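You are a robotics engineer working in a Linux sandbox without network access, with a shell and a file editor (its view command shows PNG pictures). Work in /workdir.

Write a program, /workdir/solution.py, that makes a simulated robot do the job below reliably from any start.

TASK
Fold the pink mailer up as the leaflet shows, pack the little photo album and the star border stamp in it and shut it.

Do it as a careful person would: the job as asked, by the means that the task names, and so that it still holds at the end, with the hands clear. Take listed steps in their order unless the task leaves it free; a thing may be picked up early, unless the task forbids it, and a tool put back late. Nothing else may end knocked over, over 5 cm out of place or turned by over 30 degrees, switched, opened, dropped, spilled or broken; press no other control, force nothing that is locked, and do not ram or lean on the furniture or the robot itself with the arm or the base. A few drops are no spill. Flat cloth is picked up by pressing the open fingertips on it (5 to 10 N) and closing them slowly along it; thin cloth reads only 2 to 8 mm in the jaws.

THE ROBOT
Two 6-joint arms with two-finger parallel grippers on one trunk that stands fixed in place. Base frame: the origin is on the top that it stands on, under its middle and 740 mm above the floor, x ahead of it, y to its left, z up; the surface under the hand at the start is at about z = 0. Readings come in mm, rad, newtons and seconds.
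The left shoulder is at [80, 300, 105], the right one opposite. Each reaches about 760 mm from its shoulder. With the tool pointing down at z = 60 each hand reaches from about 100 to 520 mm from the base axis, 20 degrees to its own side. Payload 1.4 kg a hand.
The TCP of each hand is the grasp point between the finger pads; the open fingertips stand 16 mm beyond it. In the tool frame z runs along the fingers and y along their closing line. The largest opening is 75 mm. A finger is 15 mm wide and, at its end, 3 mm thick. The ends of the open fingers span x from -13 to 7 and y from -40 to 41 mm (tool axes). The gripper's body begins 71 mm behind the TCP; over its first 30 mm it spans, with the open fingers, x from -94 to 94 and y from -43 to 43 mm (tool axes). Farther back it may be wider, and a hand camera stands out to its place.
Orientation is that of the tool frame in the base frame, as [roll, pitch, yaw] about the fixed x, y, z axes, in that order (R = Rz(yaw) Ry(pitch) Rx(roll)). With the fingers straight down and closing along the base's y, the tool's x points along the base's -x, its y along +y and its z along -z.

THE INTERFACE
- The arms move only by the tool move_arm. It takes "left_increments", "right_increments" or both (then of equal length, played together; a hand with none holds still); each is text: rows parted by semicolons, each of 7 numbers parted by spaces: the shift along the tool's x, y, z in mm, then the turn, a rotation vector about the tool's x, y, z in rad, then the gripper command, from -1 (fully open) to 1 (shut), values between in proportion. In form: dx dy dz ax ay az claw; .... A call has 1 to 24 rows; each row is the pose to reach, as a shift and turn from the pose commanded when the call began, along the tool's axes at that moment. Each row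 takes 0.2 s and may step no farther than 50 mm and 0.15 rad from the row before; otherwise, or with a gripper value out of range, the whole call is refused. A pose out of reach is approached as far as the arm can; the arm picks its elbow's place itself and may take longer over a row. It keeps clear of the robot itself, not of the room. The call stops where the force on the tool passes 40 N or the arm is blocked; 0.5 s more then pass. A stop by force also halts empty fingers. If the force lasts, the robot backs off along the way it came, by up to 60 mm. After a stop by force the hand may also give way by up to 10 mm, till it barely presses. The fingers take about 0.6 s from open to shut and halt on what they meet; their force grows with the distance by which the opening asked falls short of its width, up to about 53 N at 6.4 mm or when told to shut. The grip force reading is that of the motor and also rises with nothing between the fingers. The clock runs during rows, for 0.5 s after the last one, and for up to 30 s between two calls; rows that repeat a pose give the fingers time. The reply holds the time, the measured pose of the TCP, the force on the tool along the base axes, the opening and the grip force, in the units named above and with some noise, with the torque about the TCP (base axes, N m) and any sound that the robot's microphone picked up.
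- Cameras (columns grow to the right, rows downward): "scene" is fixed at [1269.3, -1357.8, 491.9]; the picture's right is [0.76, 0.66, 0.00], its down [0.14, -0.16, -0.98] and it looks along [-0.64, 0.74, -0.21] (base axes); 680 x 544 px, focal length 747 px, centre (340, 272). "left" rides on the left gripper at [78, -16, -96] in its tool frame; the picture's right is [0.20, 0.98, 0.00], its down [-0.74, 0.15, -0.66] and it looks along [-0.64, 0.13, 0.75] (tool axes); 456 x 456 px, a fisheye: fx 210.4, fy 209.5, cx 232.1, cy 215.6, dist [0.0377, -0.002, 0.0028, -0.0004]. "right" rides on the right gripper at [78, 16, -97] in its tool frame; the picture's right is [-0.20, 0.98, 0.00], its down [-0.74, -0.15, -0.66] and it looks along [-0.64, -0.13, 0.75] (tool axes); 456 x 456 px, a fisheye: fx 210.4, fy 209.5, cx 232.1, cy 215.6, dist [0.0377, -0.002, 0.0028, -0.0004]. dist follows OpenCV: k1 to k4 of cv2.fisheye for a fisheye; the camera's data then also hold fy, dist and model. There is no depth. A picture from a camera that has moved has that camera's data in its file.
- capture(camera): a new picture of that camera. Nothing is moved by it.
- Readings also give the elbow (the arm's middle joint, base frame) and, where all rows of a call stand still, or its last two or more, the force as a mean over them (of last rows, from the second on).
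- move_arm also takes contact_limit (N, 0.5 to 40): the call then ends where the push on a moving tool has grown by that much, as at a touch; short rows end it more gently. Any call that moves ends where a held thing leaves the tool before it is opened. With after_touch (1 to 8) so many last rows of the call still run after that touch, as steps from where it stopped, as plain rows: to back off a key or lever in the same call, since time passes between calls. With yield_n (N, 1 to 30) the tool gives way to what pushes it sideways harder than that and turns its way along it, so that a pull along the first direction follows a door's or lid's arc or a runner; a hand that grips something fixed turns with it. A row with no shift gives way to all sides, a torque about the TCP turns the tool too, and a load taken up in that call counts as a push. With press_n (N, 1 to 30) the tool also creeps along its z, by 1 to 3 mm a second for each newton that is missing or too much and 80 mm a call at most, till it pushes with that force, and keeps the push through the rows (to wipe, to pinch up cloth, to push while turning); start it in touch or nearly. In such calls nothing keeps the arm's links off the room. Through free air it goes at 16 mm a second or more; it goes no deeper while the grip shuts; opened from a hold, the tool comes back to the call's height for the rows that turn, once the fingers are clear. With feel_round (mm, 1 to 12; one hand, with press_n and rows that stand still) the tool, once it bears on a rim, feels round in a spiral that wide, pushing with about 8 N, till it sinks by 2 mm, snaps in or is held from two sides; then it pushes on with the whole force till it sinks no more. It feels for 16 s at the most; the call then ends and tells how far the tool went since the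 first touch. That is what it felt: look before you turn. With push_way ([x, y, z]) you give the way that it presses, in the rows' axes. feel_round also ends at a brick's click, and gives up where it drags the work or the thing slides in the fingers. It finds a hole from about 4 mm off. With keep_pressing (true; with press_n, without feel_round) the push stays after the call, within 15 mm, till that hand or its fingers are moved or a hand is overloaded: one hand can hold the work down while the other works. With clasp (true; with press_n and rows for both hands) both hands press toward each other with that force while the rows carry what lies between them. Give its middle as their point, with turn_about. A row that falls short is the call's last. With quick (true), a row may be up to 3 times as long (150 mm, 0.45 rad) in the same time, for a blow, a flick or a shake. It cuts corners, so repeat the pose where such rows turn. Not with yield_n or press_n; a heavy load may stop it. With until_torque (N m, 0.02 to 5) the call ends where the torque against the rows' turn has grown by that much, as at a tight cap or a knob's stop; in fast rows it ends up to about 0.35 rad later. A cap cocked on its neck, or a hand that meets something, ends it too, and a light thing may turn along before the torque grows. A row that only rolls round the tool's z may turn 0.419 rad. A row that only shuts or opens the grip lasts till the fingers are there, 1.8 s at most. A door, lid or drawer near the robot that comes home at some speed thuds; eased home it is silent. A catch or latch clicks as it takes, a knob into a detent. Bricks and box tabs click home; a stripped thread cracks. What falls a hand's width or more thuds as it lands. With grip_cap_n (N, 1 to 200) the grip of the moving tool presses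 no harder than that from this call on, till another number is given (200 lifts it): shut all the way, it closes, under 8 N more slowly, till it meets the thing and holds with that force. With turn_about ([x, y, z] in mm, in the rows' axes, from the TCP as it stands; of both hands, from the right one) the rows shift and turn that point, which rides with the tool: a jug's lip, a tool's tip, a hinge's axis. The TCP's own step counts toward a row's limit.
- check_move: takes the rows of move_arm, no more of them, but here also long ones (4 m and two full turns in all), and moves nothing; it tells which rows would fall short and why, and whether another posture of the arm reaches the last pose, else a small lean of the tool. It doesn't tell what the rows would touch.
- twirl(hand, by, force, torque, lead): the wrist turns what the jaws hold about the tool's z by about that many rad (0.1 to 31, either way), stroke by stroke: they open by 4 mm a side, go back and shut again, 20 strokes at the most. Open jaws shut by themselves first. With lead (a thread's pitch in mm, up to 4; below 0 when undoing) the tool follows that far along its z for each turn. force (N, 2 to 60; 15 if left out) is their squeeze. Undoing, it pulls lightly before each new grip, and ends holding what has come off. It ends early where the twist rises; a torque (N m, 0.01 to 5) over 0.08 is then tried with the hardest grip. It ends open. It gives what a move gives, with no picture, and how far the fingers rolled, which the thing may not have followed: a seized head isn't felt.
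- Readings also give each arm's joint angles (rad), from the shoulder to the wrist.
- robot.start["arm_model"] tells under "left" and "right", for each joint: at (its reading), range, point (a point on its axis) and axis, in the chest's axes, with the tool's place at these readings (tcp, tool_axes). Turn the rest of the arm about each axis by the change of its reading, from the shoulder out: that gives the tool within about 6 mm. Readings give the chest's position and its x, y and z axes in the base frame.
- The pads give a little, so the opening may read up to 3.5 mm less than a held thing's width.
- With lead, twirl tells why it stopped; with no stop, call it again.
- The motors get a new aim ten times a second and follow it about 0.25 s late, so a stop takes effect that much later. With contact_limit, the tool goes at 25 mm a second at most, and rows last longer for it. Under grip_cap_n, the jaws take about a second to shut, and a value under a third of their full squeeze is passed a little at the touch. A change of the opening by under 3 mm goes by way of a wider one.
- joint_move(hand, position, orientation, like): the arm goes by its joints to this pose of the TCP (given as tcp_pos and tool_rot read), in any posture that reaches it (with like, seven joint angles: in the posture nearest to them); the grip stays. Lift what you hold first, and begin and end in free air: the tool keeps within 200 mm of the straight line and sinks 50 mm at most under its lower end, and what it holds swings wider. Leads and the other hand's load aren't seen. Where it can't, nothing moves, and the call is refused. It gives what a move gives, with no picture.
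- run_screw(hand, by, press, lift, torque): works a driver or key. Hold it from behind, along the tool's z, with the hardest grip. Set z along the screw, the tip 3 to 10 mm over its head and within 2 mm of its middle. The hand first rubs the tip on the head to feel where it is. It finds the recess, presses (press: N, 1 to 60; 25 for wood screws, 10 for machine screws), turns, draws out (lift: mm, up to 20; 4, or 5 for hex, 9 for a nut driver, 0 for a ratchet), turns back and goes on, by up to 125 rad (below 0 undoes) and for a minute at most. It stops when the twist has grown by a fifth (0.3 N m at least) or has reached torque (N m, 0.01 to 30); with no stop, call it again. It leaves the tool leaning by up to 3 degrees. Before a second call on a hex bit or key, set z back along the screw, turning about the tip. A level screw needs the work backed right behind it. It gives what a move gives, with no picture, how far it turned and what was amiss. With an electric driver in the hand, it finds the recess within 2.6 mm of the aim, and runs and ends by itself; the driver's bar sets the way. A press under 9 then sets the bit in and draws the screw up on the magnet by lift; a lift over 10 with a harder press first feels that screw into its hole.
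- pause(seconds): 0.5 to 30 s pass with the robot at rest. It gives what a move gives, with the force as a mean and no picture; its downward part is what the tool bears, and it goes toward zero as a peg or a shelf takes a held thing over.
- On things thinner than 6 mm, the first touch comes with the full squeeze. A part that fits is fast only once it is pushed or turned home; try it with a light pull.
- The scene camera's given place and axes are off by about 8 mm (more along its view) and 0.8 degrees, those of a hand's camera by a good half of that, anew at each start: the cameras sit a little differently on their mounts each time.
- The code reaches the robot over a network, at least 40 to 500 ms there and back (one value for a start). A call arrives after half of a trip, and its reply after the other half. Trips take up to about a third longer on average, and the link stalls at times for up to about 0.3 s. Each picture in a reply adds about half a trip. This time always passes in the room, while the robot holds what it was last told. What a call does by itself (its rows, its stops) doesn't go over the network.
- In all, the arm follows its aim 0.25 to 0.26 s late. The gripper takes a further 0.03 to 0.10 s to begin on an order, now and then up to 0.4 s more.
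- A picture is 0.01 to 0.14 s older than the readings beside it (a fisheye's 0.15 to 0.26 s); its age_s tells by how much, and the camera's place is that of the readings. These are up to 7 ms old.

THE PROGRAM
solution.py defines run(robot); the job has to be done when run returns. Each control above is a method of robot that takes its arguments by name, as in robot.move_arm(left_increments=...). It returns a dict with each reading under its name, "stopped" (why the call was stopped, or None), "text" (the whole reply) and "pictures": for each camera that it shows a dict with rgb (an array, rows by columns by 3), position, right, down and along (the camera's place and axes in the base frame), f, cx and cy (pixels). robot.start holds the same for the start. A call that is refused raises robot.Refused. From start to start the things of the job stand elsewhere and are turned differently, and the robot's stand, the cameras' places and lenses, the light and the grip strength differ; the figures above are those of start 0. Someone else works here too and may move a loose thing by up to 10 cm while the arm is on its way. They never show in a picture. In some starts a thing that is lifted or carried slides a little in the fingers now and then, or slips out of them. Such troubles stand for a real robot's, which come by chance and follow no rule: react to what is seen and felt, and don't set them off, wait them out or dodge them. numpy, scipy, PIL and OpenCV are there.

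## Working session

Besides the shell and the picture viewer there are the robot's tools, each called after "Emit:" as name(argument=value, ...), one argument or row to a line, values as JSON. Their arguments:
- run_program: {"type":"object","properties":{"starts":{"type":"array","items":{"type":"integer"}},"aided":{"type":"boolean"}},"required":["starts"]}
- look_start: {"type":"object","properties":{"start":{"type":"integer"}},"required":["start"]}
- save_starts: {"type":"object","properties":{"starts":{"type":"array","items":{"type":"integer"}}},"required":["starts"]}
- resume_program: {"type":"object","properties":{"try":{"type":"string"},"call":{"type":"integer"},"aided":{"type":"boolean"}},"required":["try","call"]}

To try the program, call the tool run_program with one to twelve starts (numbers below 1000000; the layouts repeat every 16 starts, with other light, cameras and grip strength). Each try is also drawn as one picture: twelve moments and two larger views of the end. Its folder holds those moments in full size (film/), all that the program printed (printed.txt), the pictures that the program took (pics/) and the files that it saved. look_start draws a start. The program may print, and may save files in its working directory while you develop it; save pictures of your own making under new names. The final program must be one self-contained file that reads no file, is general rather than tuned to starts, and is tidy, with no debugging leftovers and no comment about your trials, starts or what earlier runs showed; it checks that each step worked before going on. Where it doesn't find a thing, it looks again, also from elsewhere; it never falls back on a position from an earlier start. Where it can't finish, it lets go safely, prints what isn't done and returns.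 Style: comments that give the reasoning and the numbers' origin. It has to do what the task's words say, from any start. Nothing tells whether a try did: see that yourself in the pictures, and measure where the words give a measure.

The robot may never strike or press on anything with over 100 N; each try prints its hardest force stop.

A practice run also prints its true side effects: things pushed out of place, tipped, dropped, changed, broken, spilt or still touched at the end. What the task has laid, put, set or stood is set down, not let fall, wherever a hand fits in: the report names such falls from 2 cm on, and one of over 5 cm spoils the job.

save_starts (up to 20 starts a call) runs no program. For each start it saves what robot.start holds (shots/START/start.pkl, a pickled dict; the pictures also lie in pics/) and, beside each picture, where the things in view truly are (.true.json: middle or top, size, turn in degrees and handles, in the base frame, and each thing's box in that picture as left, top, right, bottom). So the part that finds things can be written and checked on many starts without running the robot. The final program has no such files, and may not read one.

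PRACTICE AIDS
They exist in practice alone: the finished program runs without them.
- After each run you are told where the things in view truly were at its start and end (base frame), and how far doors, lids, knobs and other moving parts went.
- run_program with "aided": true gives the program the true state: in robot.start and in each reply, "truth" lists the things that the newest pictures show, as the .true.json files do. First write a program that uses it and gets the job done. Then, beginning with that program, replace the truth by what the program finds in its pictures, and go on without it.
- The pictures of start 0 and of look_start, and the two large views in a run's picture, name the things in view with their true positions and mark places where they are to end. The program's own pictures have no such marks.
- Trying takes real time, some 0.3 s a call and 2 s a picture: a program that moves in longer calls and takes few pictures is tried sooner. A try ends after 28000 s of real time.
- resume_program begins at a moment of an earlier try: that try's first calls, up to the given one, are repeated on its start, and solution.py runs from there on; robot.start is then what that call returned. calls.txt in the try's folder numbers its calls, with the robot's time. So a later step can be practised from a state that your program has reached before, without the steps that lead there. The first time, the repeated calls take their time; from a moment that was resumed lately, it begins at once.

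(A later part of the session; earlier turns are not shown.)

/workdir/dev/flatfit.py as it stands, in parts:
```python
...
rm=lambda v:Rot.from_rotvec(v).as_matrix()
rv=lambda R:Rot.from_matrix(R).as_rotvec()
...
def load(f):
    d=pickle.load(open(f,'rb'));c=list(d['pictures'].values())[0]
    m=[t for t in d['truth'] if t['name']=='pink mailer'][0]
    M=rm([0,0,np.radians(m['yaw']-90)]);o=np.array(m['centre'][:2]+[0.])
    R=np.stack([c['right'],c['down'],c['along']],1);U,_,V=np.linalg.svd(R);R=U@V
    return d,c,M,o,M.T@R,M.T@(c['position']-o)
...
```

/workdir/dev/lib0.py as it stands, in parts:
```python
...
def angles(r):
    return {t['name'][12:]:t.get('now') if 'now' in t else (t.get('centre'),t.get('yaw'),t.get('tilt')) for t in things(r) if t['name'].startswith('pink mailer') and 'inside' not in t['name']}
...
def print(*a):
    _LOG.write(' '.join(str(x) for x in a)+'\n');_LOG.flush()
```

View /workdir/m.png

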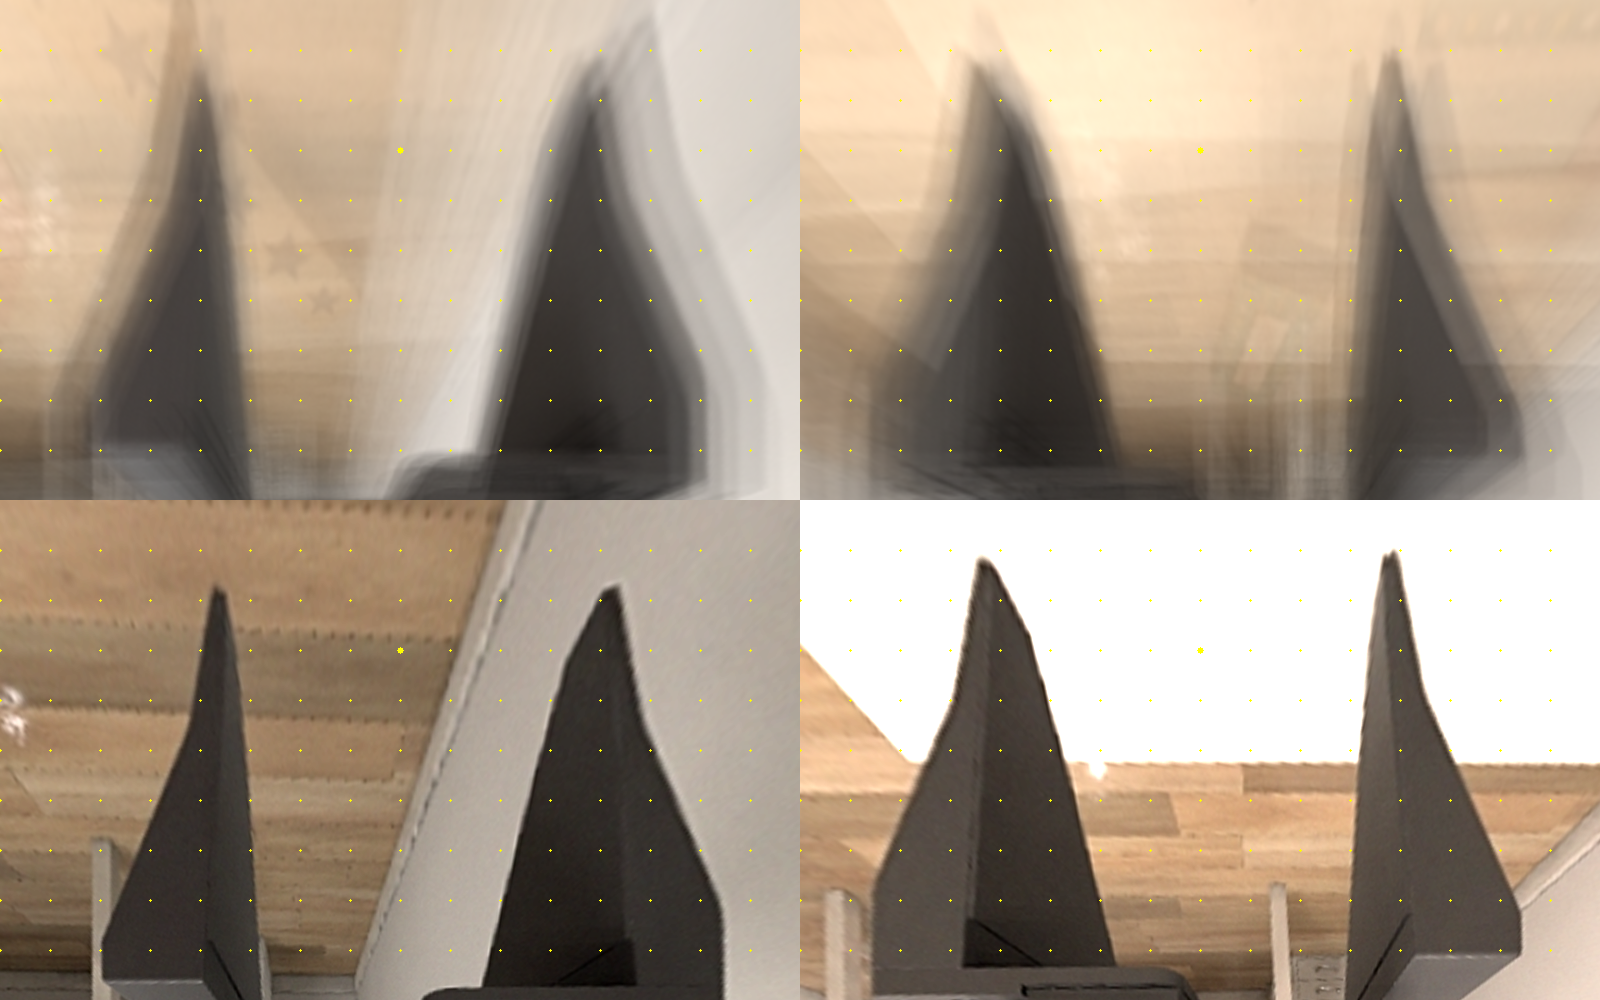

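```bash
cd /workdir; mkdir -p src; cat > src/a_core.py <<'E'
import cv2
import numpy as np
from scipy.ndimage import map_coordinates
from scipy.optimize import least_squares
from scipy.spatial.transform import Rotation

HANDS = ("left", "right")
SIDE = {"left": 1, "right": -1}


class Failed(Exception):
    """A step did not work and trying again did not help."""


# ---------------------------------------------------------------- geometry

def vec(*values):
    return np.array(values, float)


def turn(vector):
    """Rotation matrix of a rotation vector in rad."""
    return cv2.Rodrigues(np.asarray(vector, float))[0]


def turn_of(matrix):
    return Rotation.from_matrix(matrix).as_rotvec()


def rx(degrees):
    return turn([np.radians(degrees), 0, 0])


def ry(degrees):
    return turn([0, np.radians(degrees), 0])


def rz(degrees):
    return turn([0, 0, np.radians(degrees)])


def sin(degrees):
    return np.sin(np.radians(degrees))


def cos(degrees):
    return np.cos(np.radians(degrees))


def nearest_rotation(matrix):
    u, _, v = np.linalg.svd(matrix)
    return u @ v


DOWN = np.diag([-1.0, 1.0, -1.0])

# ---------------------------------------------------------------- the arms

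# Link lengths in mm, measured between the joint axes of robot.start["arm_model"].
ARM_FOOT, SHOULDER_OUT, SHOULDER_UP = vec(60, 300, 0), 20.0, 105.0
UPPER_ARM, FOREARM, FOREARM_BEND, WRIST_LINK = 264.0, 252.3, 0.2402, 74.0
WRIST_TO_TCP = vec(44.2, 0, 166.3)
JOINT_LOW = vec(-2.583, -1.535, 0.035, -1.535, 0.035, -2.059)
JOINT_HIGH = vec(3.019, 2.059, 3.054, 1.535, 3.106, 2.059)
# All poses below are those of the middle of the fingers' end, 16 mm beyond the TCP.
TCP_TO_TIP = vec(0, 0, 16)


def forward(side, q):
    """Fingertip position and tool axes at six joint angles."""
    plane = turn([0, 0, -side * q[0]])
    slopes = vec(q[1], q[1] + q[2] - FOREARM_BEND, q[1] + q[2] + q[3])
    lengths = vec(UPPER_ARM, FOREARM, WRIST_LINK)
    wrist = ARM_FOOT * (1, side, 1) + plane @ vec(
        SHOULDER_OUT + lengths @ np.sin(slopes), 0, SHOULDER_UP + lengths @ np.cos(slopes))
    axes = (plane @ turn([0, slopes[2] - np.pi, 0]) @ turn([side * (q[4] - np.pi / 2), 0, 0])
            @ turn([0, 0, side * q[5]]) @ DOWN)
    return wrist + axes @ (WRIST_TO_TCP + TCP_TO_TIP), axes


def inverse(side, tip, axes):
    """Joint angles, elbow up, for a fingertip pose; out of reach the arm is stretched."""
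    wrist = tip - axes @ (WRIST_TO_TCP + TCP_TO_TIP) - ARM_FOOT * (1, side, 1)
    bearing = np.arctan2(wrist[1], wrist[0])
    local = turn([0, 0, -bearing]) @ axes @ DOWN
    pitch = np.arctan2(local[0, 2], local[2, 2]) + np.pi
    lean, roll = -np.arcsin(local[1, 2]), np.arctan2(local[1, 0], local[1, 1])
    out = np.hypot(*wrist[:2]) - SHOULDER_OUT - WRIST_LINK * np.sin(pitch)
    up = wrist[2] - SHOULDER_UP - WRIST_LINK * np.cos(pitch)
    bend = np.arccos(np.clip((out ** 2 + up ** 2 - UPPER_ARM ** 2 - FOREARM ** 2)
                             / (2 * UPPER_ARM * FOREARM), -1, 1))
    shoulder = np.arctan2(out, up) - np.arctan2(FOREARM * np.sin(bend), UPPER_ARM + FOREARM * np.cos(bend))
    elbow = bend + FOREARM_BEND
    return vec(-side * bearing, shoulder, elbow, pitch - shoulder - elbow, np.pi / 2 + side * lean, side * roll)


def gravity_load(side, q):
    """Rough torque of the arm's weight on each joint in N m; the joints give in proportion."""
    def energy(a):
        slopes = vec(a[1], a[1] + a[2] - FOREARM_BEND, a[1] + a[2] + a[3])
        # Weight times lever of all that each link carries, for links of about 1 kg each.
        return vec(7.8, 4.7, 1.05) @ np.cos(slopes) + 0.5 * forward(side, a)[1][2, 2]
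    return np.array([(energy(q) - energy(q + step)) / 1e-4 for step in 1e-4 * np.eye(6)])
E
cat > dev/kin2.py <<'E'
import sys;sys.path.insert(0,'dev');sys.path.insert(0,'src')
from flatfit import *
from a_core import *
F=pickle.load(open('dev/fits.pkl','rb'));J=[0,1,3,4,5,6]
def ray(c,uv):
    x=(uv[0]-c['cx'])/c['f'];y=(uv[1]-c['cy'])/c['fy'];td=np.hypot(x,y);th=td;k=c['dist']
    for _ in range(8): th=td/(1+k[0]*th**2+k[1]*th**4+k[2]*th**6+k[3]*th**8)
    return np.array([np.sin(th)*x/td,np.sin(th)*y/td,np.cos(th)])
for h in HANDS:
    s=SIDE[h];D=[];T=[];ims=[]
    for f,(R,t,n,e) in F.items():
        if 'start11/'+h in f and n>110:
            d,c,M,o,R0,t0=load(f);q=np.array(d['last'][h+'_joint angles'])[J];p=np.array(d['last'][h+'_tcp_pos']);Rt=Rot.from_euler('xyz',d['last'][h+'_tool_rot']).as_matrix()
            (T if '_t_' in f else D).append((q,M@R,M@t+o,gravity_load(s,q),p+Rt@TCP_TO_TIP,Rt,Rt.T@M@R0,Rt.T@(c['position']-p)-TCP_TO_TIP,f));ims.append(c['rgb'])
    print(h,'fk',np.mean([forward(s,d[0])[0]-d[4] for d in D],0),np.std([forward(s,d[0])[0]-d[4] for d in D],0),'ik',np.abs([inverse(s,d[4],d[5])-d[0] for d in D]).max(0)*57)
    Rc,tc=nearest_rotation(sum(d[6] for d in D)),np.mean([d[7] for d in D],0);print(np.round(Rc.T,4).tolist(),tc)
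    g=np.median(np.array(ims)[...,0],0);rows=g[175:205,215:255].min(1);v=np.interp(-(rows[0]+rows[-1])/2,np.maximum.accumulate(-rows),np.arange(175,205));w=np.maximum(0,rows[0]*.9-g[int(v)+2,215:255]);u=215+(w*np.arange(40)).sum()/w.sum();r0=ray(c,(u,v));print('tip px',u,v)
    def pose(x,d):
        Mz=rz(x[14]);o=np.array([224,-24,0]);Rv=Mz@d[1]@(rm(np.radians(x[6:9]))@Rc).T
        return Mz@(d[2]-o)*1.002+o+[x[12],x[13],0]-Rv@(tc+x[9:12]),Rv
    def res(x,pri=True):
        r=[]
        for d in D:
            p,Rt=forward(s,d[0]+np.radians(x[:6]+x[15:21]*d[3]));pv,Rv=pose(x,d);r.append([*(pv-p),*np.degrees(rv(Rv@Rt.T))*4])
        return np.r_[np.ravel(r),x/np.r_[[2]*6,[.4]*3,[3]*3,1,1,.4,[.4]*6]] if pri else np.array(r)
    x=least_squares(res,np.zeros(21),loss='soft_l1').x;print(x,res(x,False).std(0))
    print(np.degrees([inverse(s,*pose(x,d))-d[0]-np.radians(x[:6]+x[15:21]*d[3]) for d in D]).T)
    rr=rm(np.radians(x[6:9]))@Rc@r0;o=tc+x[9:12];print('tip ray at z=0',o-rr*o[2]/rr[2])
    for d in T:
        pv,Rv=pose(x,d);p,Rt=forward(s,d[0]+np.radians(x[:6]+x[15:21]*d[3]));print(d[8][21:],'n',Rv[2],'h vis %.1f'%(pv[2]-3),'vis-kin',pv-p,'ray len %.1f'%((3-d[2][2])/(d[1]@r0)[2]))
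E
python3 dev/kin2.py
```

```text
left fk [-0.09 -0.06 -0.07] [0.16 0.25 0.24] ik [0.08 0.14 0.16 0.14 0.11 0.1 ]
[[0.2025, 0.9793, -0.0], [-0.7388, 0.1527, -0.6564], [-0.6428, 0.1329, 0.7544]] [  77.46  -16.03 -112.79]
tip px 238.82690700728185 191.29439252336448
[-0.95 -0.24 -1.04  0.55  0.76  1.2  -0.7  -0.38  0.05  2.67 -5.55  0.44 -0.57  6.1  -0.04  0.    0.1   0.35 -0.04  0.13  0.  ] [1.28 1.58 1.02 1.38 1.42 1.51]
[[-0.6  -0.1   0.51  0.21  0.33  0.12 -0.13  0.29  0.16 -0.42 -0.51  0.36  0.08  0.39 -0.59  0.2   0.77 -0.52 -0.4   0.59 -0.59]
 [ 0.55  0.75  0.03  0.25  0.18  0.23  0.13  0.43 -0.1  -1.44 -1.28  0.03 -0.37 -0.13 -1.17  0.03 -0.22  1.18 -0.36 -0.24 -0.26]
 [-0.56 -1.3  -0.07 -0.19 -0.57  0.01  0.02 -0.73  0.1   1.88  1.68 -0.1   0.45 -0.16  2.06  0.32 -0.22 -1.89  0.63 -0.06  0.72]
 [ 0.22  0.7   0.07  0.27  0.32 -0.22  0.16  0.57 -0.   -1.46 -0.97  0.13 -0.2   0.15 -1.22 -0.39  0.23  1.22 -0.67  0.09 -0.11]
 [-0.59 -0.05  0.5   0.15  0.55  0.29 -0.1   0.48 -0.03 -1.18 -0.73  0.23  0.28  0.56 -0.44  0.2   0.78 -0.52 -0.78  0.66 -0.58]
 [-0.61  0.23  0.34  0.56  0.53 -0.04  0.61  0.53 -0.15 -1.09 -0.55 -0.21  0.44  0.66 -0.71  0.02  0.65 -0.48 -0.54  0.57 -1.14]]
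tip ray at z=0 [ 4.46 -0.32  0.  ]
_t_-15_0_0.pkl n [ 0.28  0.03 -0.96] h vis -2.2 vis-kin [-0.67  0.25 -1.21] ray len 135.8
_t_0_-30_0.pkl n [ 0.04 -0.5  -0.87] h vis -4.0 vis-kin [ 2.78  0.87 -0.74] ray len 132.3
_t_0_-30_90.pkl n [ 0.52  0.04 -0.85] h vis -0.8 vis-kin [-0.29  3.17 -0.63] ray len 138.4
_t_0_0_0.pkl n [ 0.02  0.01 -1.  ] h vis -3.8 vis-kin [-0.18  0.25 -0.74] ray len 132.4
_t_0_0_90.pkl n [-0.    0.02 -1.  ] h vis -3.9 vis-kin [ 1.5   3.72 -0.99] ray len 132.0
_t_0_30_0.pkl n [ 0.01  0.52 -0.85] h vis -1.7 vis-kin [ 0.8  -0.15 -0.76] ray len 133.9
_t_0_30_90.pkl n [-0.51  0.   -0.86] h vis 0.6 vis-kin [ 1.31  3.82 -1.03] ray len 132.7
_t_15_0_0.pkl n [-0.23  0.   -0.97] h vis -2.5 vis-kin [ 2.19  0.94 -1.41] ray len 131.5
_t_30_0_-90.pkl n [ 0.02  0.51 -0.86] h vis -2.1 vis-kin [-1.38 -0.55 -2.48] ray len 133.4
_t_30_0_90.pkl n [ 0.02 -0.51 -0.86] h vis -3.3 vis-kin [ 2.13  1.54 -2.28] ray len 133.0
_t_35_0_0.pkl n [-0.56 -0.   -0.83] h vis 1.1 vis-kin [ 1.16  0.1  -0.56] ray len 133.1
right fk [-0.02  0.02 -0.04] [0.29 0.18 0.28] ik [0.15 0.09 0.13 0.12 0.15 0.18]
[[-0.2034, 0.9791, -0.0001], [-0.7385, -0.1535, -0.6565], [-0.6428, -0.1334, 0.7543]] [  78.54   16.59 -112.24]
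tip px 227.10057524587123 188.20833333333334
[-1.22  1.11 -1.03  2.62 -0.08 -3.88 -0.52  0.53 -0.12 -2.81  0.7   3.76 -4.23 -1.35 -0.65 -0.   -0.06  0.11  0.12  0.01  0.  ] [1.1  1.93 1.04 1.29 1.18 1.36]
[[ 0.37 -0.15  0.29  0.11 -0.33  0.32  1.15 -0.89 -0.07  0.06  0.03  0.49 -0.41  0.54 -0.09 -0.05  0.11 -0.04 -0.02 -0.22  0.14 -0.43]
 [ 0.29  0.39  0.65 -0.59  0.26  0.94  0.22  0.57  0.3  -0.72  0.02 -0.37 -0.67 -0.02  0.66 -0.27  0.2   0.41 -0.39 -0.91  1.04 -1.14]
 [-0.21 -0.48 -0.71  0.79  0.01 -1.01 -0.82 -0.25 -0.2   0.5  -0.04  0.03  0.77 -0.18 -0.53  0.55  0.02  0.11  0.68  0.82 -1.05  1.08]
 [-0.06  0.37  0.44 -0.48 -0.3   0.5   0.43  0.21  0.07  0.18 -0.38  0.34 -0.49 -0.1   0.27 -0.64 -0.06 -0.24 -0.51 -0.14  0.76 -0.55]
 [-0.15 -0.1   0.05  0.03 -0.28  0.15  0.81 -0.67 -0.3   0.41  0.17  0.91 -0.4   0.28  0.09  0.13  0.44 -0.53  0.04 -0.16  0.08 -0.29]
 [ 0.21  0.21  0.6   0.21 -0.26  0.23  1.19 -1.67 -0.12  0.4  -0.07  0.73 -0.16  0.32  0.18 -0.52  0.41  0.17 -0.71 -0.61  0.82 -0.74]]
tip ray at z=0 [7.4 0.9 0. ]
t_t_-15_0_0.pkl n [ 0.3   0.02 -0.95] h vis 4.8 vis-kin [2.76 1.   0.65] ray len 136.3
t_t_0_-30_90.pkl n [ 0.54  0.08 -0.83] h vis 5.7 vis-kin [1.82 3.33 0.31] ray len 138.8
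t_t_0_0_0.pkl n [ 0.04 -0.   -1.  ] h vis 2.3 vis-kin [ 2.69 -1.28  0.67] ray len 132.1
t_t_0_0_90.pkl n [ 0.01  0.05 -1.  ] h vis 2.9 vis-kin [-0.18  0.09  1.03] ray len 132.5
t_t_0_30_0.pkl n [ 0.01  0.51 -0.86] h vis 3.2 vis-kin [ 3.48 -1.42  1.64] ray len 133.7
t_t_0_30_90.pkl n [-0.5   0.02 -0.86] h vis 5.3 vis-kin [ 2.11 -0.79  0.62] ray len 132.5
t_t_15_0_0.pkl n [-0.21 -0.02 -0.98] h vis 3.6 vis-kin [ 1.08 -2.26  1.03] ray len 131.8
t_t_30_0_-90.pkl n [-0.    0.48 -0.88] h vis 3.2 vis-kin [ 1.14 -5.17  0.94] ray len 133.6
t_t_30_0_90.pkl n [ 0.05 -0.47 -0.88] h vis 3.4 vis-kin [ 1.84 -1.29 -0.19] ray len 133.8
t_t_35_0_0.pkl n [-0.53 -0.04 -0.85] h vis 5.4 vis-kin [ 0.55 -2.93  0.57] ray len 132.4
```

```bash
cd /workdir; cat > src/b_robot.py <<'E'


# The hand cameras as the interface gives them: place from the fingertip, and right, down, along.
CAMERA_PLACE = {"left": vec(78, -16.3, -112.7), "right": vec(78, 16.3, -112.3)}
CAMERA_AXES = {hand: nearest_rotation(np.array([[side * 0.203, 0.979, 0], [-0.739, side * 0.153, -0.656],
                                                [-0.643, side * 0.133, 0.754]]).T)
               for hand, side in SIDE.items()}
# A finger ends in a chisel edge from tool x = -6 (heel) to 7 (toe, on the camera's side).
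TOE, HEEL = vec(7, 0, 0), vec(-6, 0, 0)
WIDE = 75.0


class Arm:
    """Turns readings into true poses and true poses into commands."""

    def __init__(self, hand):
        self.hand, self.side = hand, SIDE[hand]
        self.set_errors(np.zeros(18))

    def set_errors(self, errors):
        """Joint offsets (degrees), give (degrees per N m), camera turn (degrees) and shift (mm)."""
        self.offset, self.give = np.radians(errors[:6]), np.radians(errors[6:12])
        self.camera_axes = turn(np.radians(errors[12:15])) @ CAMERA_AXES[self.hand]
        self.camera_place = CAMERA_PLACE[self.hand] + errors[15:18]

    def true_pose(self, tip, axes):
        q = inverse(self.side, tip, axes)
        return forward(self.side, q + self.offset + self.give * gravity_load(self.side, q))

    def joints_for(self, tip, axes):
        q = inverse(self.side, tip, axes)
        return q - self.offset - self.give * gravity_load(self.side, q)

    def command_for(self, tip, axes):
        return forward(self.side, np.clip(self.joints_for(tip, axes), JOINT_LOW + 0.02, JOINT_HIGH - 0.02))


class View:
    """A picture with its camera."""

    def __init__(self, picture, arm=None):
        self.lens, self.arm = picture, arm
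        self.rgb = cv2.GaussianBlur(np.asarray(picture["rgb"], np.float32), (0, 0), 0.6)
        self.bright = self.rgb.mean(2)
        # Pink has more red than its green and blue call for; white, grey, wood and tan have not.
        self.pink = self.rgb @ np.float32([1, -1.7, 0.7])
        self.place = np.array(picture["position"], float)
        self.axes = nearest_rotation(np.stack([picture[k] for k in ("right", "down", "along")], 1))
        if arm:
            axes = self.axes @ CAMERA_AXES[arm.hand].T
            self.read = self.place - axes @ CAMERA_PLACE[arm.hand], axes
            self.correct()

    def correct(self):
        tip, axes = self.arm.true_pose(*self.read)
        self.place, self.axes = tip + axes @ self.arm.camera_place, axes @ self.arm.camera_axes

    def pixels(self, points, shift=None):
        """Where points show; shift moves the camera by three angles (degrees) and three lengths."""
        place, axes = self.shifted(shift)
        x, y, z = np.moveaxis((points - place) @ axes, -1, 0)
        if self.arm:
            aside = np.hypot(x, y) + 1e-9
            scale = self.bent(np.arctan2(aside, z)) / aside
        else:
            scale = 1 / np.maximum(z, 1)
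        lens = self.lens
        return np.stack([lens["cx"] + lens["f"] * scale * x, lens["cy"] + lens.get("fy", lens["f"]) * scale * y], -1)

    def shifted(self, shift):
        if shift is None:
            return self.place, self.axes
        return self.place + shift[3:], turn(np.radians(shift[:3])) @ self.axes

    def bent(self, angle):
        return angle * np.polyval([*self.lens["dist"][::-1], 1], angle ** 2)

    def sample(self, layer, pixels):
        return map_coordinates(layer, [pixels[..., 1], pixels[..., 0]], order=1)


class Robot:
    """Moves the fingertips along true poses: (tip, axes, opening), where None keeps a part."""

    def __init__(self, robot):
        self.link, self.reply = robot, robot.start
        self.arms = {hand: Arm(hand) for hand in HANDS}
        self.sent = {hand: self.read(hand) for hand in HANDS}
        self.opening = {hand: min(WIDE, max(0, self.gap(hand))) for hand in HANDS}

    def read(self, hand):
        axes = Rotation.from_euler("xyz", self.reply[hand + "_tool_rot"]).as_matrix()
        return vec(*self.reply[hand + "_tcp_pos"]) + axes @ TCP_TO_TIP, axes

    def pose(self, hand):
        return self.arms[hand].true_pose(*self.read(hand))

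    def aim(self, hand):
        return self.arms[hand].true_pose(*self.sent[hand])

    def force(self, hand):
        return vec(*self.reply[hand + "_contact_force"])

    def gap(self, hand):
        return self.reply[hand + "_opening"]

    def look(self, camera):
        return View(self.link.capture(camera=camera)["pictures"][camera], self.arms.get(camera))

    def go(self, ways, step=30.0, swing=0.12, rest=0, **options):
        """Play the hands' lists of poses together, in rows of at most step mm and swing rad."""
        rows = {hand: [(*self.aim(hand), self.opening[hand])] for hand in ways}
        for i in range(max(map(len, ways.values()))):
            legs = {}
            for hand, way in ways.items():
                begin = rows[hand][-1]
                end = [b if e is None else e for b, e in zip(begin, way[min(i, len(way) - 1)])]
                legs[hand] = begin, end[0] - begin[0], turn_of(end[1] @ begin[1].T), end[2] - begin[2]
            count = int(np.ceil(max(max(np.linalg.norm(shift) / step, np.linalg.norm(twist) / swing, abs(grip) / 25, 1)
                                    for _, shift, twist, grip in legs.values())))
            for hand, ((tip, axes, opening), shift, twist, grip) in legs.items():
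                rows[hand] += [(tip + part * shift, turn(part * twist) @ axes, opening + part * grip)
                               for part in np.arange(1, count + 1) / count]
        rows = {hand: own[1:] + own[-1:] * rest for hand, own in rows.items()}
        for first in range(0, max(map(len, rows.values())), 24):
            if not self.play({hand: own[first:first + 24] for hand, own in rows.items()}, options):
                return False
        return True

    def play(self, rows, options):
        texts = {}
        for hand, own in rows.items():
            origin, frame = self.sent[hand]
            lines = []
            for tip, axes, opening in own:
                tip, axes = self.sent[hand] = self.arms[hand].command_for(tip, axes)
                self.opening[hand] = opening
                row = *frame.T @ (tip - axes @ TCP_TO_TIP - origin) + TCP_TO_TIP, *turn_of(frame.T @ axes)
                lines.append(" ".join("%.5f" % value for value in (*row, np.clip(1 - 2 * opening / WIDE, -1, 1))))
            texts[hand + "_increments"] = "; ".join(lines)
        self.reply = self.link.move_arm(**texts, **options)
        cut_short = bool(self.reply["stopped"]) or "out of reach" in self.reply["text"]
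        if cut_short:
            # The robot then commands about the pose where it stands.
            self.sent.update({hand: self.read(hand) for hand in rows
                              if self.reply["stopped"] or hand + " hand out of reach" in self.reply["text"]})
        return not cut_short

    def move(self, hand, *way, **options):
        return self.go({hand: way}, **options)

    def jump(self, hand, tip, axes):
        """A joint move in free air; it also makes the commanded pose known exactly."""
        tip, axes = self.arms[hand].command_for(tip, axes)
        self.reply = self.link.joint_move(hand=hand, position=(tip - axes @ TCP_TO_TIP).tolist(),
                                          orientation=Rotation.from_matrix(axes).as_euler("xyz").tolist())
        self.sent[hand] = tip, axes
E
cat > src/c_flat.py <<'E'


# ---------------------------------------------------------------- the flat blank

CARD = 3.0
# Half of the blank's outline in its own frame (x to the front wall, y along the creases of the
# front and back walls), in mm, measured on top views of it.
OUTLINE = [(119, 0), (119, 85), (117.3, 85), (115.8, 112), (102.2, 136.4), (66, 136.4), (58.3, 136.4),
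           (58.3, 151.5), (54.3, 151.5), (54.2, 158), (51.5, 219.3), (-51.5, 219.3), (-54.2, 158), (-54.3, 151.5),
           (-58.3, 151.5), (-58.3, 136.4), (-66, 136.4), (-102.2, 136.4), (-115.8, 112), (-117.3, 85), (-122, 78),
           (-129, 95), (-140, 108.5), (-154, 120), (-169, 129.8), (-207, 129.8), (-224, 77), (-230, 77),
           (-230, 71), (-268, 70.5), (-282, 64), (-287, 50), (-287, 0)]
# The sides of that outline that are clean, straight edges with free table beside them.
CLEAN_SIDES = (0, 2, 3, 4, 6, 9, 10, 11, 14, 16, 17, 21, 22, 23, 24, 25)


def outline_samples():
    points, normals = [], []
    for side in (1, -1):
        for i in CLEAN_SIDES:
            a, b = vec(*OUTLINE[i]), vec(*OUTLINE[i + 1])
            length = np.linalg.norm(b - a)
            way = (b - a) / length
            for x, y in a + np.arange(3, length - 2.9, 3)[:, None] * way:
                on_notch, on_tab = y < 13, y > 219 and 18 < abs(x) < 43
                if not (on_notch or on_tab):
                    points.append((x, side * y, CARD))
                    normals.append((way[1], -side * way[0], 0))
    return np.array(points), np.array(normals)


EDGE_POINTS, EDGE_NORMALS = outline_samples()


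def placed(where, points):
    """Points of the mailer's frame in the base frame; where is x, y and the turn in degrees."""
    return np.asarray(points, float) @ rz(where[2]).T + (where[0], where[1], 0)


def top_view(view, xs, ys, z):
    grid = np.stack([*np.meshgrid(xs, ys, indexing="ij"), np.full((len(xs), len(ys)), float(z))], -1)
    pixels = view.pixels(grid).astype(np.float32)
    return cv2.remap(view.rgb, pixels[..., 0], pixels[..., 1], cv2.INTER_LINEAR)


def search_blank(views):
    """Slide and turn the outline over top views: (x, y, turn) and the share of it that is pink."""
    cell, half = 5.0, 62
    xs, ys = np.arange(-260, 800, cell), np.arange(-750, 750, cell)
    votes = 0
    for view in views:
        rgb = top_view(view, xs, ys, CARD)
        bright = rgb.mean(2)
        # Dark pixels are the robot's own parts or lie outside the picture, and so tell nothing.
        votes = votes + np.where(rgb @ (1, -1.7, 0.7) > 0.2 * bright, 1.0, -0.6) * (bright > 55)
    votes, best = np.clip(votes, -1, 1).astype(np.float32), (-1, None)
    shape = np.array([(x, side * y, 0) for side in (1, -1) for x, y in OUTLINE[::side]])
    for angle in range(-90, 91, 3):
        mask = np.zeros((2 * half + 1,) * 2, np.float32)
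        cv2.fillPoly(mask, [np.round(placed((0, 0, angle), shape)[:, 1::-1] / cell + half).astype(np.int32)], 1)
        rim = cv2.dilate(mask, np.ones((9, 9))) - mask
        _, score, _, (j, i) = cv2.minMaxLoc(cv2.matchTemplate(votes, mask - rim, cv2.TM_CCORR))
        best = max(best, (score / (mask + rim).sum(), (xs[i + half], ys[j + half], angle)), key=lambda b: b[0])
    return vec(*best[1]), best[0]


def pink_edges(view, pixels, across, reach):
    """Along each line across, the place where pink ends most sharply, and whether it is a real edge."""
    steps = np.arange(-reach - 2, reach + 2.01, 0.5)
    lines = pixels[:, None] + steps[:, None] * across[:, None]
    pink, bright = view.sample(view.pink, lines), view.sample(view.bright, lines)
    drop = pink[:, :-4] - pink[:, 4:]
    k, i = np.arange(len(pixels)), drop[:, 2:-2].argmax(1) + 2
    before, peak, after = drop[k, i - 1], drop[k, i], drop[k, i + 1]
    offset = steps[i + 2] + 0.5 * np.clip(0.5 * (before - after) / (before - 2 * peak + after - 1e-9), -1, 1)
    beyond = np.minimum(i + 7, len(steps) - 1)
    real = (peak > 10) & (bright[k, beyond] > 0.6 * bright[k, i - 2]) & (pink[k, beyond] < 0.5 * pink[k, i - 1])
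    return pixels + offset[:, None] * across, real


def across_edges(view, points, ways, outward, shift):
    """Pixels of edge points and the unit directions across their edges in the picture."""
    pixels = view.pixels(points, shift)
    across = (view.pixels(points + 0.5 * ways, shift) - pixels)[:, ::-1] * (1, -1)
    across /= np.linalg.norm(across, axis=1, keepdims=True) + 1e-9
    return pixels, across * np.sign(((view.pixels(points + 0.5 * outward, shift) - pixels) * across).sum(1))[:, None]


def fit_camera(view, where, reaches=(24, 16, 10, 6, 4, 3)):
    """The camera's place and axes in the flat blank's frame, or None where the outline doesn't fit."""
    points, outward = placed(where, EDGE_POINTS), EDGE_NORMALS @ rz(where[2]).T
    shift = np.zeros(6)
    for reach in reaches:
        pixels, across = across_edges(view, points, np.cross(outward, (0, 0, 1)), outward, shift)
        found, real = pink_edges(view, pixels, across, reach)
        if real.sum() < 40:
            return None
        fit = least_squares(
            lambda s: np.r_[((view.pixels(points[real], s) - found[real]) * across[real]).sum(1), s / (4, 4, 4, 15, 15, 8)],
            shift, loss="cauchy", f_scale=reach / 6, max_nfev=12)
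        shift = fit.x
    if (abs(fit.fun) < 0.8).sum() < max(50, 0.6 * real.sum()):
        return None
    place, axes = view.shifted(shift)
    return rz(-where[2]) @ (place - (where[0], where[1], 0)), rz(-where[2]) @ axes


def toe_pixel(views):
    """The end of the shut fingers in the picture: what stays dark while the background changes."""
    left, top = 200, 160
    patch = np.percentile([view.rgb[top:top + 70, left:left + 64, 0] for view in views], 75, axis=0)
    darkest = np.minimum.accumulate(patch.min(1) / np.median(patch, axis=1))
    row = np.interp(-(1 + darkest[-1]) / 2, -darkest, np.arange(len(darkest)))
    line = patch[min(int(row) + 3, len(patch) - 1)]
    weight = np.maximum(0, (np.median(line) + line.min()) / 2 - line) + 1e-9
    return vec(left + weight @ np.arange(len(line)) / weight.sum(), top + row)


def calibrate(robot, shots, touches, where):
    """Fit both arms' errors and the blank's place to camera poses, the fingertips' pixels and touches."""
    joints = [inverse(view.arm.side, *view.read) for view, _ in shots]
    loads = [gravity_load(view.arm.side, q) for (view, _), q in zip(shots, joints)]
    toes = {hand: [view for view, _ in shots if view.arm.hand == hand] for hand in HANDS}
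    toes = {hand: (views[0], toe_pixel(views)) for hand, views in toes.items() if views}
    spread = np.repeat([2.5, 0.25, 0.4, 4], [6, 6, 3, 3])

    def misfit(x):
        errors = [x[:18] / spread, x[18:36] / spread]
        for i, hand in enumerate(HANDS):
            robot.arms[hand].set_errors(x[18 * i:18 * i + 18])
        for (view, (place, axes)), q, load in zip(shots, joints, loads):
            arm = view.arm
            tip, tool = forward(arm.side, q + arm.offset + arm.give * load)
            seen_tool = rz(x[38]) @ axes @ arm.camera_axes.T
            seen_tip = placed(x[36:], place) - seen_tool @ arm.camera_place
            errors += [(seen_tip - tip) / (1.5, 1.5, 1), np.degrees(turn_of(seen_tool @ tool.T)) / 0.35]
            if view in touches:
                errors.append([((seen_tip + seen_tool @ TOE)[2] - CARD + 0.2) / 0.15])
        for hand, (view, pixel) in toes.items():
            arm = robot.arms[hand]
            toe = view.place + view.axes @ arm.camera_axes.T @ (TOE - arm.camera_place)
            errors.append((view.pixels(toe) - pixel) / 0.3)
        return np.concatenate(errors)

    start = least_squares(misfit, np.r_[np.zeros(36), where], max_nfev=5).x
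    fit = least_squares(misfit, start, loss="soft_l1", max_nfev=10)
    misfit(fit.x)
    return fit
E
cat > dev/dbg.py <<'E'

import pickle,time,sys
np.set_printoptions(precision=1,suppress=True,linewidth=200)
_LOG=open('log.txt','w')
def log(*a):
    _LOG.write(' '.join(str(x) for x in a)+'\n');_LOG.flush()
SHORT={'front wall':'F','back wall':'B','lid':'L'}
for _s,_t in(('right','+'),('left','-')):
    for _n,_k in(('inner wall','in'),('wall top','top'),('outer wall','out'),('front ear','fe'),('back ear','be'),('lid wing','w')): SHORT[_s+' '+_n]=_k+_t
class Spy:
    """Counts calls, keeps the truth, and logs sounds and shortfalls."""
    def __init__(s,r): s._r=r;s.start=r.start;s.Refused=r.Refused;s.n=0;s.truth=r.start.get('truth') or [];s.caps=[]
    def __getattr__(s,k):
        def f(**a):
            s.n+=1;r=getattr(s._r,k)(**a)
            if r.get('truth'): s.truth=r['truth']
            if k=='capture': s.lastcap=r
            for l in r['text'].split('\n'):
                if not l.startswith(('left_','right_','time','chest','taken','truth')) and 'joints allow' not in l: log('   [%d]'%s.n,l[:200])
            return r
        return f
def truth(bot):
    o={}
    for t in bot.link.truth:
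        if t['name']=='pink mailer': o['box']=(*t['centre'],t['yaw']-90,t['tilt'])
        elif 'now' in t: o[SHORT.get(t['name'][12:],t['name'][12:])]=t['now']
    return o
def where_true(bot):
    b=truth(bot)['box'];return vec(b[0],b[1],b[3])
def rep(bot,tag,*cams):
    o={}
    for c in cams:
        v=bot.look(c);o.update(truth(bot))
        cv2.imwrite('v%03d_%s_%s.png'%(bot.link.n,tag.replace(' ','_'),c[0]),v.lens['rgb'][...,::-1])
        pickle.dump(({k:x for k,x in v.lens.items() if k!='rgb'},bot.link.truth,{h:bot.pose(h)+(bot.gap(h),) for h in HANDS},v.place,v.axes),open('v%03d.pkl'%bot.link.n,'wb'))
    log('[%d]'%bot.link.n,tag,' '.join('%s=%s'%(k,'%.0f'%x if k!='box' else ','.join('%.0f'%y for y in x)) for k,x in sorted(o.items()) if k=='box' or abs(x)>1))
    return o
def show(bot,h,tag=''):
    p,R=bot.pose(h);q,S=bot.aim(h)
    log('  ',tag,h,'at',p,'err',p-q,'F',bot.force(h),'gap',bot.gap(h))
E
cat > dev/cal.py <<'E'
def facing(hand,tip,tilt=0,lean=0,roll=0):
    d=tip-ARM_FOOT*(1,SIDE[hand],1)
    return rz(np.degrees(np.arctan2(d[1],d[0])))@ry(-tilt)@rx(lean)@rz(roll)@DOWN
def park(hand): 
    p=vec(300,SIDE[hand]*230,170);return p,facing(hand,p,10),0
def touch(bot,hand,tip,axes,force=6,top=14):
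    z=top
    while z>-16:
        bot.move(hand,(tip+(0,0,z),axes,None),step=15)
        if bot.force(hand)[2]>force: return True
        z-=2.5
def do_cal(bot):
    for h in HANDS: bot.jump(h,*park(h)[:2])
    bot.go({h:[park(h)] for h in HANDS})
    views=[bot.look(c) for c in('left','right','scene')]
    where,score=search_blank(views);log('search',where,score)
    shots=[];touches=[]
    for h in HANDS:
        s=SIDE[h]
        for (x,y,z),t,l,r in[((40,60,130),0,0,-50),((60,20,110),25,20,0),((10,-10,70),30,-20,20),((20,30,90),-5,-15,70),((30,0,50),5,15,40),((10,20,3),10,0,10)]:
            p=placed(where,(x,s*y,z));R=facing(h,p,t,s*l,s*r)
            if z>3: bot.move(h,(p,R,0),rest=1,swing=.14)
            else: touch(bot,h,p,R)
            v=bot.look(h);f=fit_camera(v,where)
            if f: shots.append((v,f))
            else: log('nofit',h,x,y,z)
            if z==3: touches.append(v)
        bot.move(h,(p+(0,0,40),R,0),park(h))
    t=time.process_time();fit=calibrate(bot,shots,touches,where)
    log('cal',np.round(fit.x,3).tolist(),fit.cost,time.process_time()-t)
    return fit.x[36:]
E
cat > dev/e6.py <<'E'
def run(robot):
    bot=Robot(Spy(robot));w=do_cal(bot);log(w);rep(bot,'end','left')
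E
cat > dev/mk.sh <<'E'
#!/bin/bash
cd /workdir; cat src/[a-w]_*.py dev/dbg.py dev/cal.py "$@" > solution.py; python3 -c "import ast;ast.parse(open('solution.py').read())"; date
E
chmod +x dev/mk.sh; dev/mk.sh dev/e6.py
```

```text
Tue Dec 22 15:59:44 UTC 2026
```

Emit:
run_program(
  starts=[11],
  aided=true,
)

```text
start 11: the program ran to its end; ended at 51 s after 44 calls; force stops 0; side effects: none; picture: runs/012_start11/film.png
truly, at the start (base frame, mm): pink mailer middle [224.0, -24.0, 2.0], turned 68.0 degrees; little photo album middle [201.0, -413.0, 10.0], turned 134.0 degrees; pink mailer inside top [220.0, -22.0, 3.0], turned 68.0 degrees; star border stamp middle [283.0, 299.0, 11.0], turned 151.0 degrees; pink mailer right inner wall middle [295.0, 151.0, 2.0], turned to 0.0 degrees (shut 90.0, open 0.0); pink mailer right wall top middle [282.0, 120.0, 2.0], turned to 0.0 degrees (shut 90.0, open 0.0); pink mailer right outer wall middle [269.0, 87.0, 2.0], turned to -0.0 degrees (shut 90.0, open 0.0); pink mailer right front ear middle [345.0, 45.0, 2.0], turned to -0.0 degrees (shut 90.0, open 0.0); pink mailer right back ear middle [185.0, 111.0, 2.0], turned to 0.0 degrees (shut 90.0, open 0.0); pink mailer left inner wall middle [152.0, -199.0, 2.0], turned to 0.0 degrees (shut 90.0, open 0.0); pink mailer left wall top middle [165.0, -167.0, 2.0], turned to 0.0 degrees (shut 90.0, open 0.0); pink mailer left front ear middle [262.0, -158.0, 2.0], turned to -0.0 degrees (shut 90.0, open 0.0); pink mailer right lid wing middle [100.0, 135.0, 2.0], turned to 0.0 degrees (shut 90.0, open 0.0); pink mailer left outer wall middle [178.0, -135.0, 2.0], turned to -0.0 degrees (shut 90.0, open 0.0); pink mailer front wall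 middle [305.0, -57.0, 2.0], turned to 0.0 degrees (shut 90.0, open 0.0); pink mailer back wall middle [142.0, 10.0, 2.0], turned to -0.0 degrees (shut 90.0, open 0.0)
truly, at the end (base frame, mm): pink mailer middle [224.0, -24.0, 2.0], turned 68.0 degrees; little photo album middle [201.0, -413.0, 10.0], turned 134.0 degrees; pink mailer inside top [220.0, -22.0, 3.0], turned 68.0 degrees; star border stamp middle [283.0, 299.0, 11.0], turned 151.0 degrees; pink mailer left front ear middle [262.0, -158.0, 2.0], turned to 0.0 degrees (shut 90.0, open 0.0); pink mailer right inner wall middle [295.0, 151.0, 2.0], turned to -0.0 degrees (shut 90.0, open 0.0); pink mailer right wall top middle [282.0, 120.0, 2.0], turned to -0.0 degrees (shut 90.0, open 0.0); pink mailer left wall top middle [165.0, -167.0, 2.0], turned to -0.0 degrees (shut 90.0, open 0.0); pink mailer left inner wall middle [152.0, -199.0, 2.0], turned to -0.0 degrees (shut 90.0, open 0.0); pink mailer right outer wall middle [269.0, 87.0, 2.0], turned to 0.0 degrees (shut 90.0, open 0.0); pink mailer left outer wall middle [178.0, -135.0, 2.0], turned to 0.0 degrees (shut 90.0, open 0.0); pink mailer right back ear middle [185.0, 111.0, 2.0], turned to 0.0 degrees (shut 90.0, open 0.0); pink mailer front wall middle [305.0, -57.0, 2.0], turned to 0.0 degrees (shut 90.0, open 0.0); pink mailer right front ear middle [345.0, 45.0, 2.0], turned to 0.0 degrees (shut 90.0, open 0.0); pink mailer right lid wing middle [100.0, 135.0, 2.0], turned to 0.0 degrees (shut 90.0, open 0.0); pink mailer left back ear middle [102.0, -93.0, 2.0], turned to 0.0 degrees (shut 90.0, open 0.0)
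truly, parts that move: pink mailer right inner wall turns from 90 (shut) to 0 (open) degrees: 0 at the start, 0 to 0 on the way, -0 at the end; pink mailer right wall top turns from 90 (shut) to 0 (open) degrees: 0 at the start, 0 to 0 on the way, -0 at the end; pink mailer right outer wall turns from 90 (shut) to 0 (open) degrees: -0 at the start, -0 to -0 on the way, 0 at the end; pink mailer right front ear turns from 90 (shut) to 0 (open) degrees: -0 at the start, -0 to -0 on the way, 0 at the end; pink mailer right back ear turns from 90 (shut) to 0 (open) degrees: 0 at the start, 0 to 0 on the way, 0 at the end; pink mailer left inner wall turns from 90 (shut) to 0 (open) degrees: 0 at the start, 0 to 0 on the way, -0 at the end; pink mailer left wall top turns from 90 (shut) to 0 (open) degrees: 0 at the start, 0 to 0 on the way, -0 at the end; pink mailer left front ear turns from 90 (shut) to 0 (open) degrees: -0 at the start, -0 to -0 on the way, 0 at the end
```

```bash
cd /workdir; R=$(ls -d runs/* | tail -1); cat $R/log.txt; tail -2 $R/calls.txt
```

```text
search [240. -40. -21.] 0.6782472
cal [1.567, -0.748, -0.596, 0.648, 1.016, 2.465, -0.0, 0.107, 0.24, 0.082, 0.025, -0.0, -0.447, -0.019, 0.053, 0.806, -3.638, 4.71, -0.518, -0.291, -0.582, 2.338, -0.369, -3.229, 0.0, 0.015, 0.304, 0.023, 0.058, -0.0, -0.167, 0.087, -0.121, -0.476, 1.072, 2.635, 210.062, -27.458, -23.163] 33.41108263262636 0.42210303299999996
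[210.1 -27.5 -23.2]
[44] end box=224,-24,2,-22,0
43 50.8 s move_arm
44 51.3 s capture
```

```bash
cd /workdir; cat > dev/kin3.py <<'E'
import sys;sys.path.insert(0,'dev')
exec(open('src/a_core.py').read()+open('src/b_robot.py').read()+open('src/c_flat.py').read())
import pickle,glob
np.set_printoptions(precision=2,suppress=True,linewidth=200)
w0=vec(224,-24,-22)
for h in HANDS:
    arm=Arm(h);s=arm.side;D=[];prev=None;V=[]
    for f in sorted(glob.glob(f'runs/011_start11/{h}[0-9][0-9].pkl')):
        d=pickle.load(open(f,'rb'));v=View(d['pictures'][h],arm);q=inverse(s,*v.read);m=[t for t in d['truth'] if t['name']=='pink mailer'][0];w0=vec(*m['centre'][:2],m['yaw']-90)
        r=fit_camera(v,w0)
        if r and prev is not None:
            v.place,v.axes=r;px,ac=across_edges(v,EDGE_POINTS,np.cross(EDGE_NORMALS,(0,0,1)),EDGE_NORMALS,None);fo,ok=pink_edges(v,px,ac,2)
            D.append((v,q,gravity_load(s,q),np.sign(q-prev),EDGE_POINTS[ok],fo[ok],ac[ok]))
        prev=q;V.append(v)
    tp=toe_pixel(V);n=len(D)
    for mode in('none','dir','free1','free156'):
        def res(x):
            arm.set_errors(x[:18]);r=[]
            for i,(v,q,g,sg,P,fo,ac) in enumerate(D):
                dq=np.zeros(6)
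                if mode=='dir': dq=x[25:31]*sg
                if 'free' in mode: dq[0]=x[31+i]
                if mode=='free156': dq[4]=x[31+n+i];dq[5]=x[31+2*n+i]
                tip,R=forward(s,q+arm.offset+arm.give*g+np.radians(dq));v.place=tip+R@arm.camera_place;v.axes=R@arm.camera_axes
                c=vec(232.1,215.6)
                r.append((((v.pixels(placed(w0+x[18:21],P*(1+x[21]/100,1+x[22]/100,1)))-c)*(1+x[23]/100)+c-fo)*ac).sum(1))
            r=np.concatenate(r);res.e=np.median(abs(r))
            return np.r_[r*.5,(v.pixels(tip+R@TOE)-tp),x[:18]/np.repeat([2.5,.25,.4,4],[6,6,3,3]),x[18:21]/.3,x[21:]/.5]
        x=least_squares(res,np.zeros(31+3*n if 'free' in mode else 31),max_nfev=6).x
        x=least_squares(res,x,loss='soft_l1',f_scale=.3,max_nfev=8).x;res(x)
        print(h,mode,n,'%.2f'%res.e,x[:6],x[7:11],x[12:18],x[21:24],x[25:31] if mode=='dir' else '')
        if mode=='free156': print(x[31:].reshape(3,-1),np.array([d[3][0] for d in D]))
E
python3 dev/kin3.py
```

```text
left none 20 0.40 [-1.03 -0.29 -1.15  0.53  0.29  1.57] [0.09 0.38 0.1  1.03] [-0.95 -0.05  0.05  0.02 -5.49  2.6 ] [-1.01  0.22 -0.02] 
left dir 20 0.35 [-0.89 -0.17 -1.28  0.32  0.41  1.52] [ 0.08  0.45 -0.05  0.25] [-0.87 -0.09  0.02 -0.28 -5.43  1.78] [-0.96  0.12 -0.11] [-0.03 -0.04 -0.07 -0.02 -0.08 -0.1 ]
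left free1 20 0.30 [-1.13  0.06  0.67  0.31  0.3   1.42] [0.06 0.02 0.25 0.98] [-0.92 -0.19  0.06  1.54 -5.45  0.31] [-0.32  0.84 -0.  ] 
left free156 20 0.26 [-0.81  0.44 -1.76  0.71  0.36  1.49] [ 0.04  0.4  -0.02  0.02] [-1.01 -0.28  0.04  0.85 -5.69  3.28] [-0.75  0.11  0.  ] 
[[-0.02  0.16  0.35 -0.01 -0.17  0.05 -0.05 -0.06  0.01 -0.46  0.01  0.16  0.08 -0.19  0.14  0.29 -0.34 -0.22 -0.13  0.18]
 [ 0.03  0.21  0.4   0.15 -0.32  0.06  0.01 -0.2  -0.41 -0.62  0.02  0.34 -0.02 -0.    0.09  0.11 -0.25 -0.57 -0.1   0.45]
 [ 0.39 -0.01  0.54  0.37 -0.25  0.43  0.1  -0.15 -0.32 -0.43 -0.36  0.51  0.45 -0.11 -0.06  0.39 -0.16 -0.39  0.02 -0.01]] [ 1. -1.  1. -1.  1.  1. -1. -1.  1.  1. -1.  1.  1.  1.  1. -1. -1.  1. -1.  1.]
right none 21 0.38 [-2.99 -0.1  -0.56  2.47 -0.34 -3.67] [0.03 0.19 0.3  0.96] [-0.26  0.52 -0.14 -2.67  1.58  2.36] [ 0.    0.79 -0.06] 
right dir 21 0.39 [-3.03  0.08 -0.48  2.33 -0.33 -3.68] [0.01 0.19 0.28 0.67] [-0.27  0.5  -0.16 -2.75  1.48  1.95] [-0.12  0.63 -0.07] [-0.03  0.   -0.01  0.02 -0.03  0.  ]
right free1 21 0.30 [-2.93  0.07 -0.28  2.43 -0.3  -3.63] [0.02 0.12 0.24 0.58] [-0.26  0.53 -0.16 -2.95  1.43  2.75] [ 0.01  0.82 -0.3 ] 
right free156 21 0.24 [-2.31  0.82 -1.39  2.51 -0.38 -3.69] [-0.03  0.21  0.07 -0.  ] [-0.25  0.49 -0.17 -3.01  1.35  3.91] [-0.16  0.71 -0.06] 
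[[-0.06  0.06  0.13 -0.45 -0.14 -0.13 -0.31  0.14 -0.01 -0.2   0.18 -0.13  0.21 -0.34  0.33 -0.32  0.3   0.07 -0.06  0.12  0.32]
 [-0.02 -0.23  0.14 -0.25 -0.19 -0.12  0.05 -0.14  0.08 -0.03  0.59 -0.24  0.    0.    0.3   0.1  -0.18  0.02  0.14 -0.01  0.34]
 [ 0.07  0.24  0.15 -0.3   0.05 -0.   -0.42 -0.08  0.02 -0.17  0.14  0.07 -0.04 -0.18  0.05 -0.15  0.54 -0.32 -0.31  0.12  0.24]] [ 1. -1.  1.  1. -1. -1.  1.  1. -1.  1.  1. -1.  1.  1. -1.  1. -1.  1. -1.  1.  1.]
```

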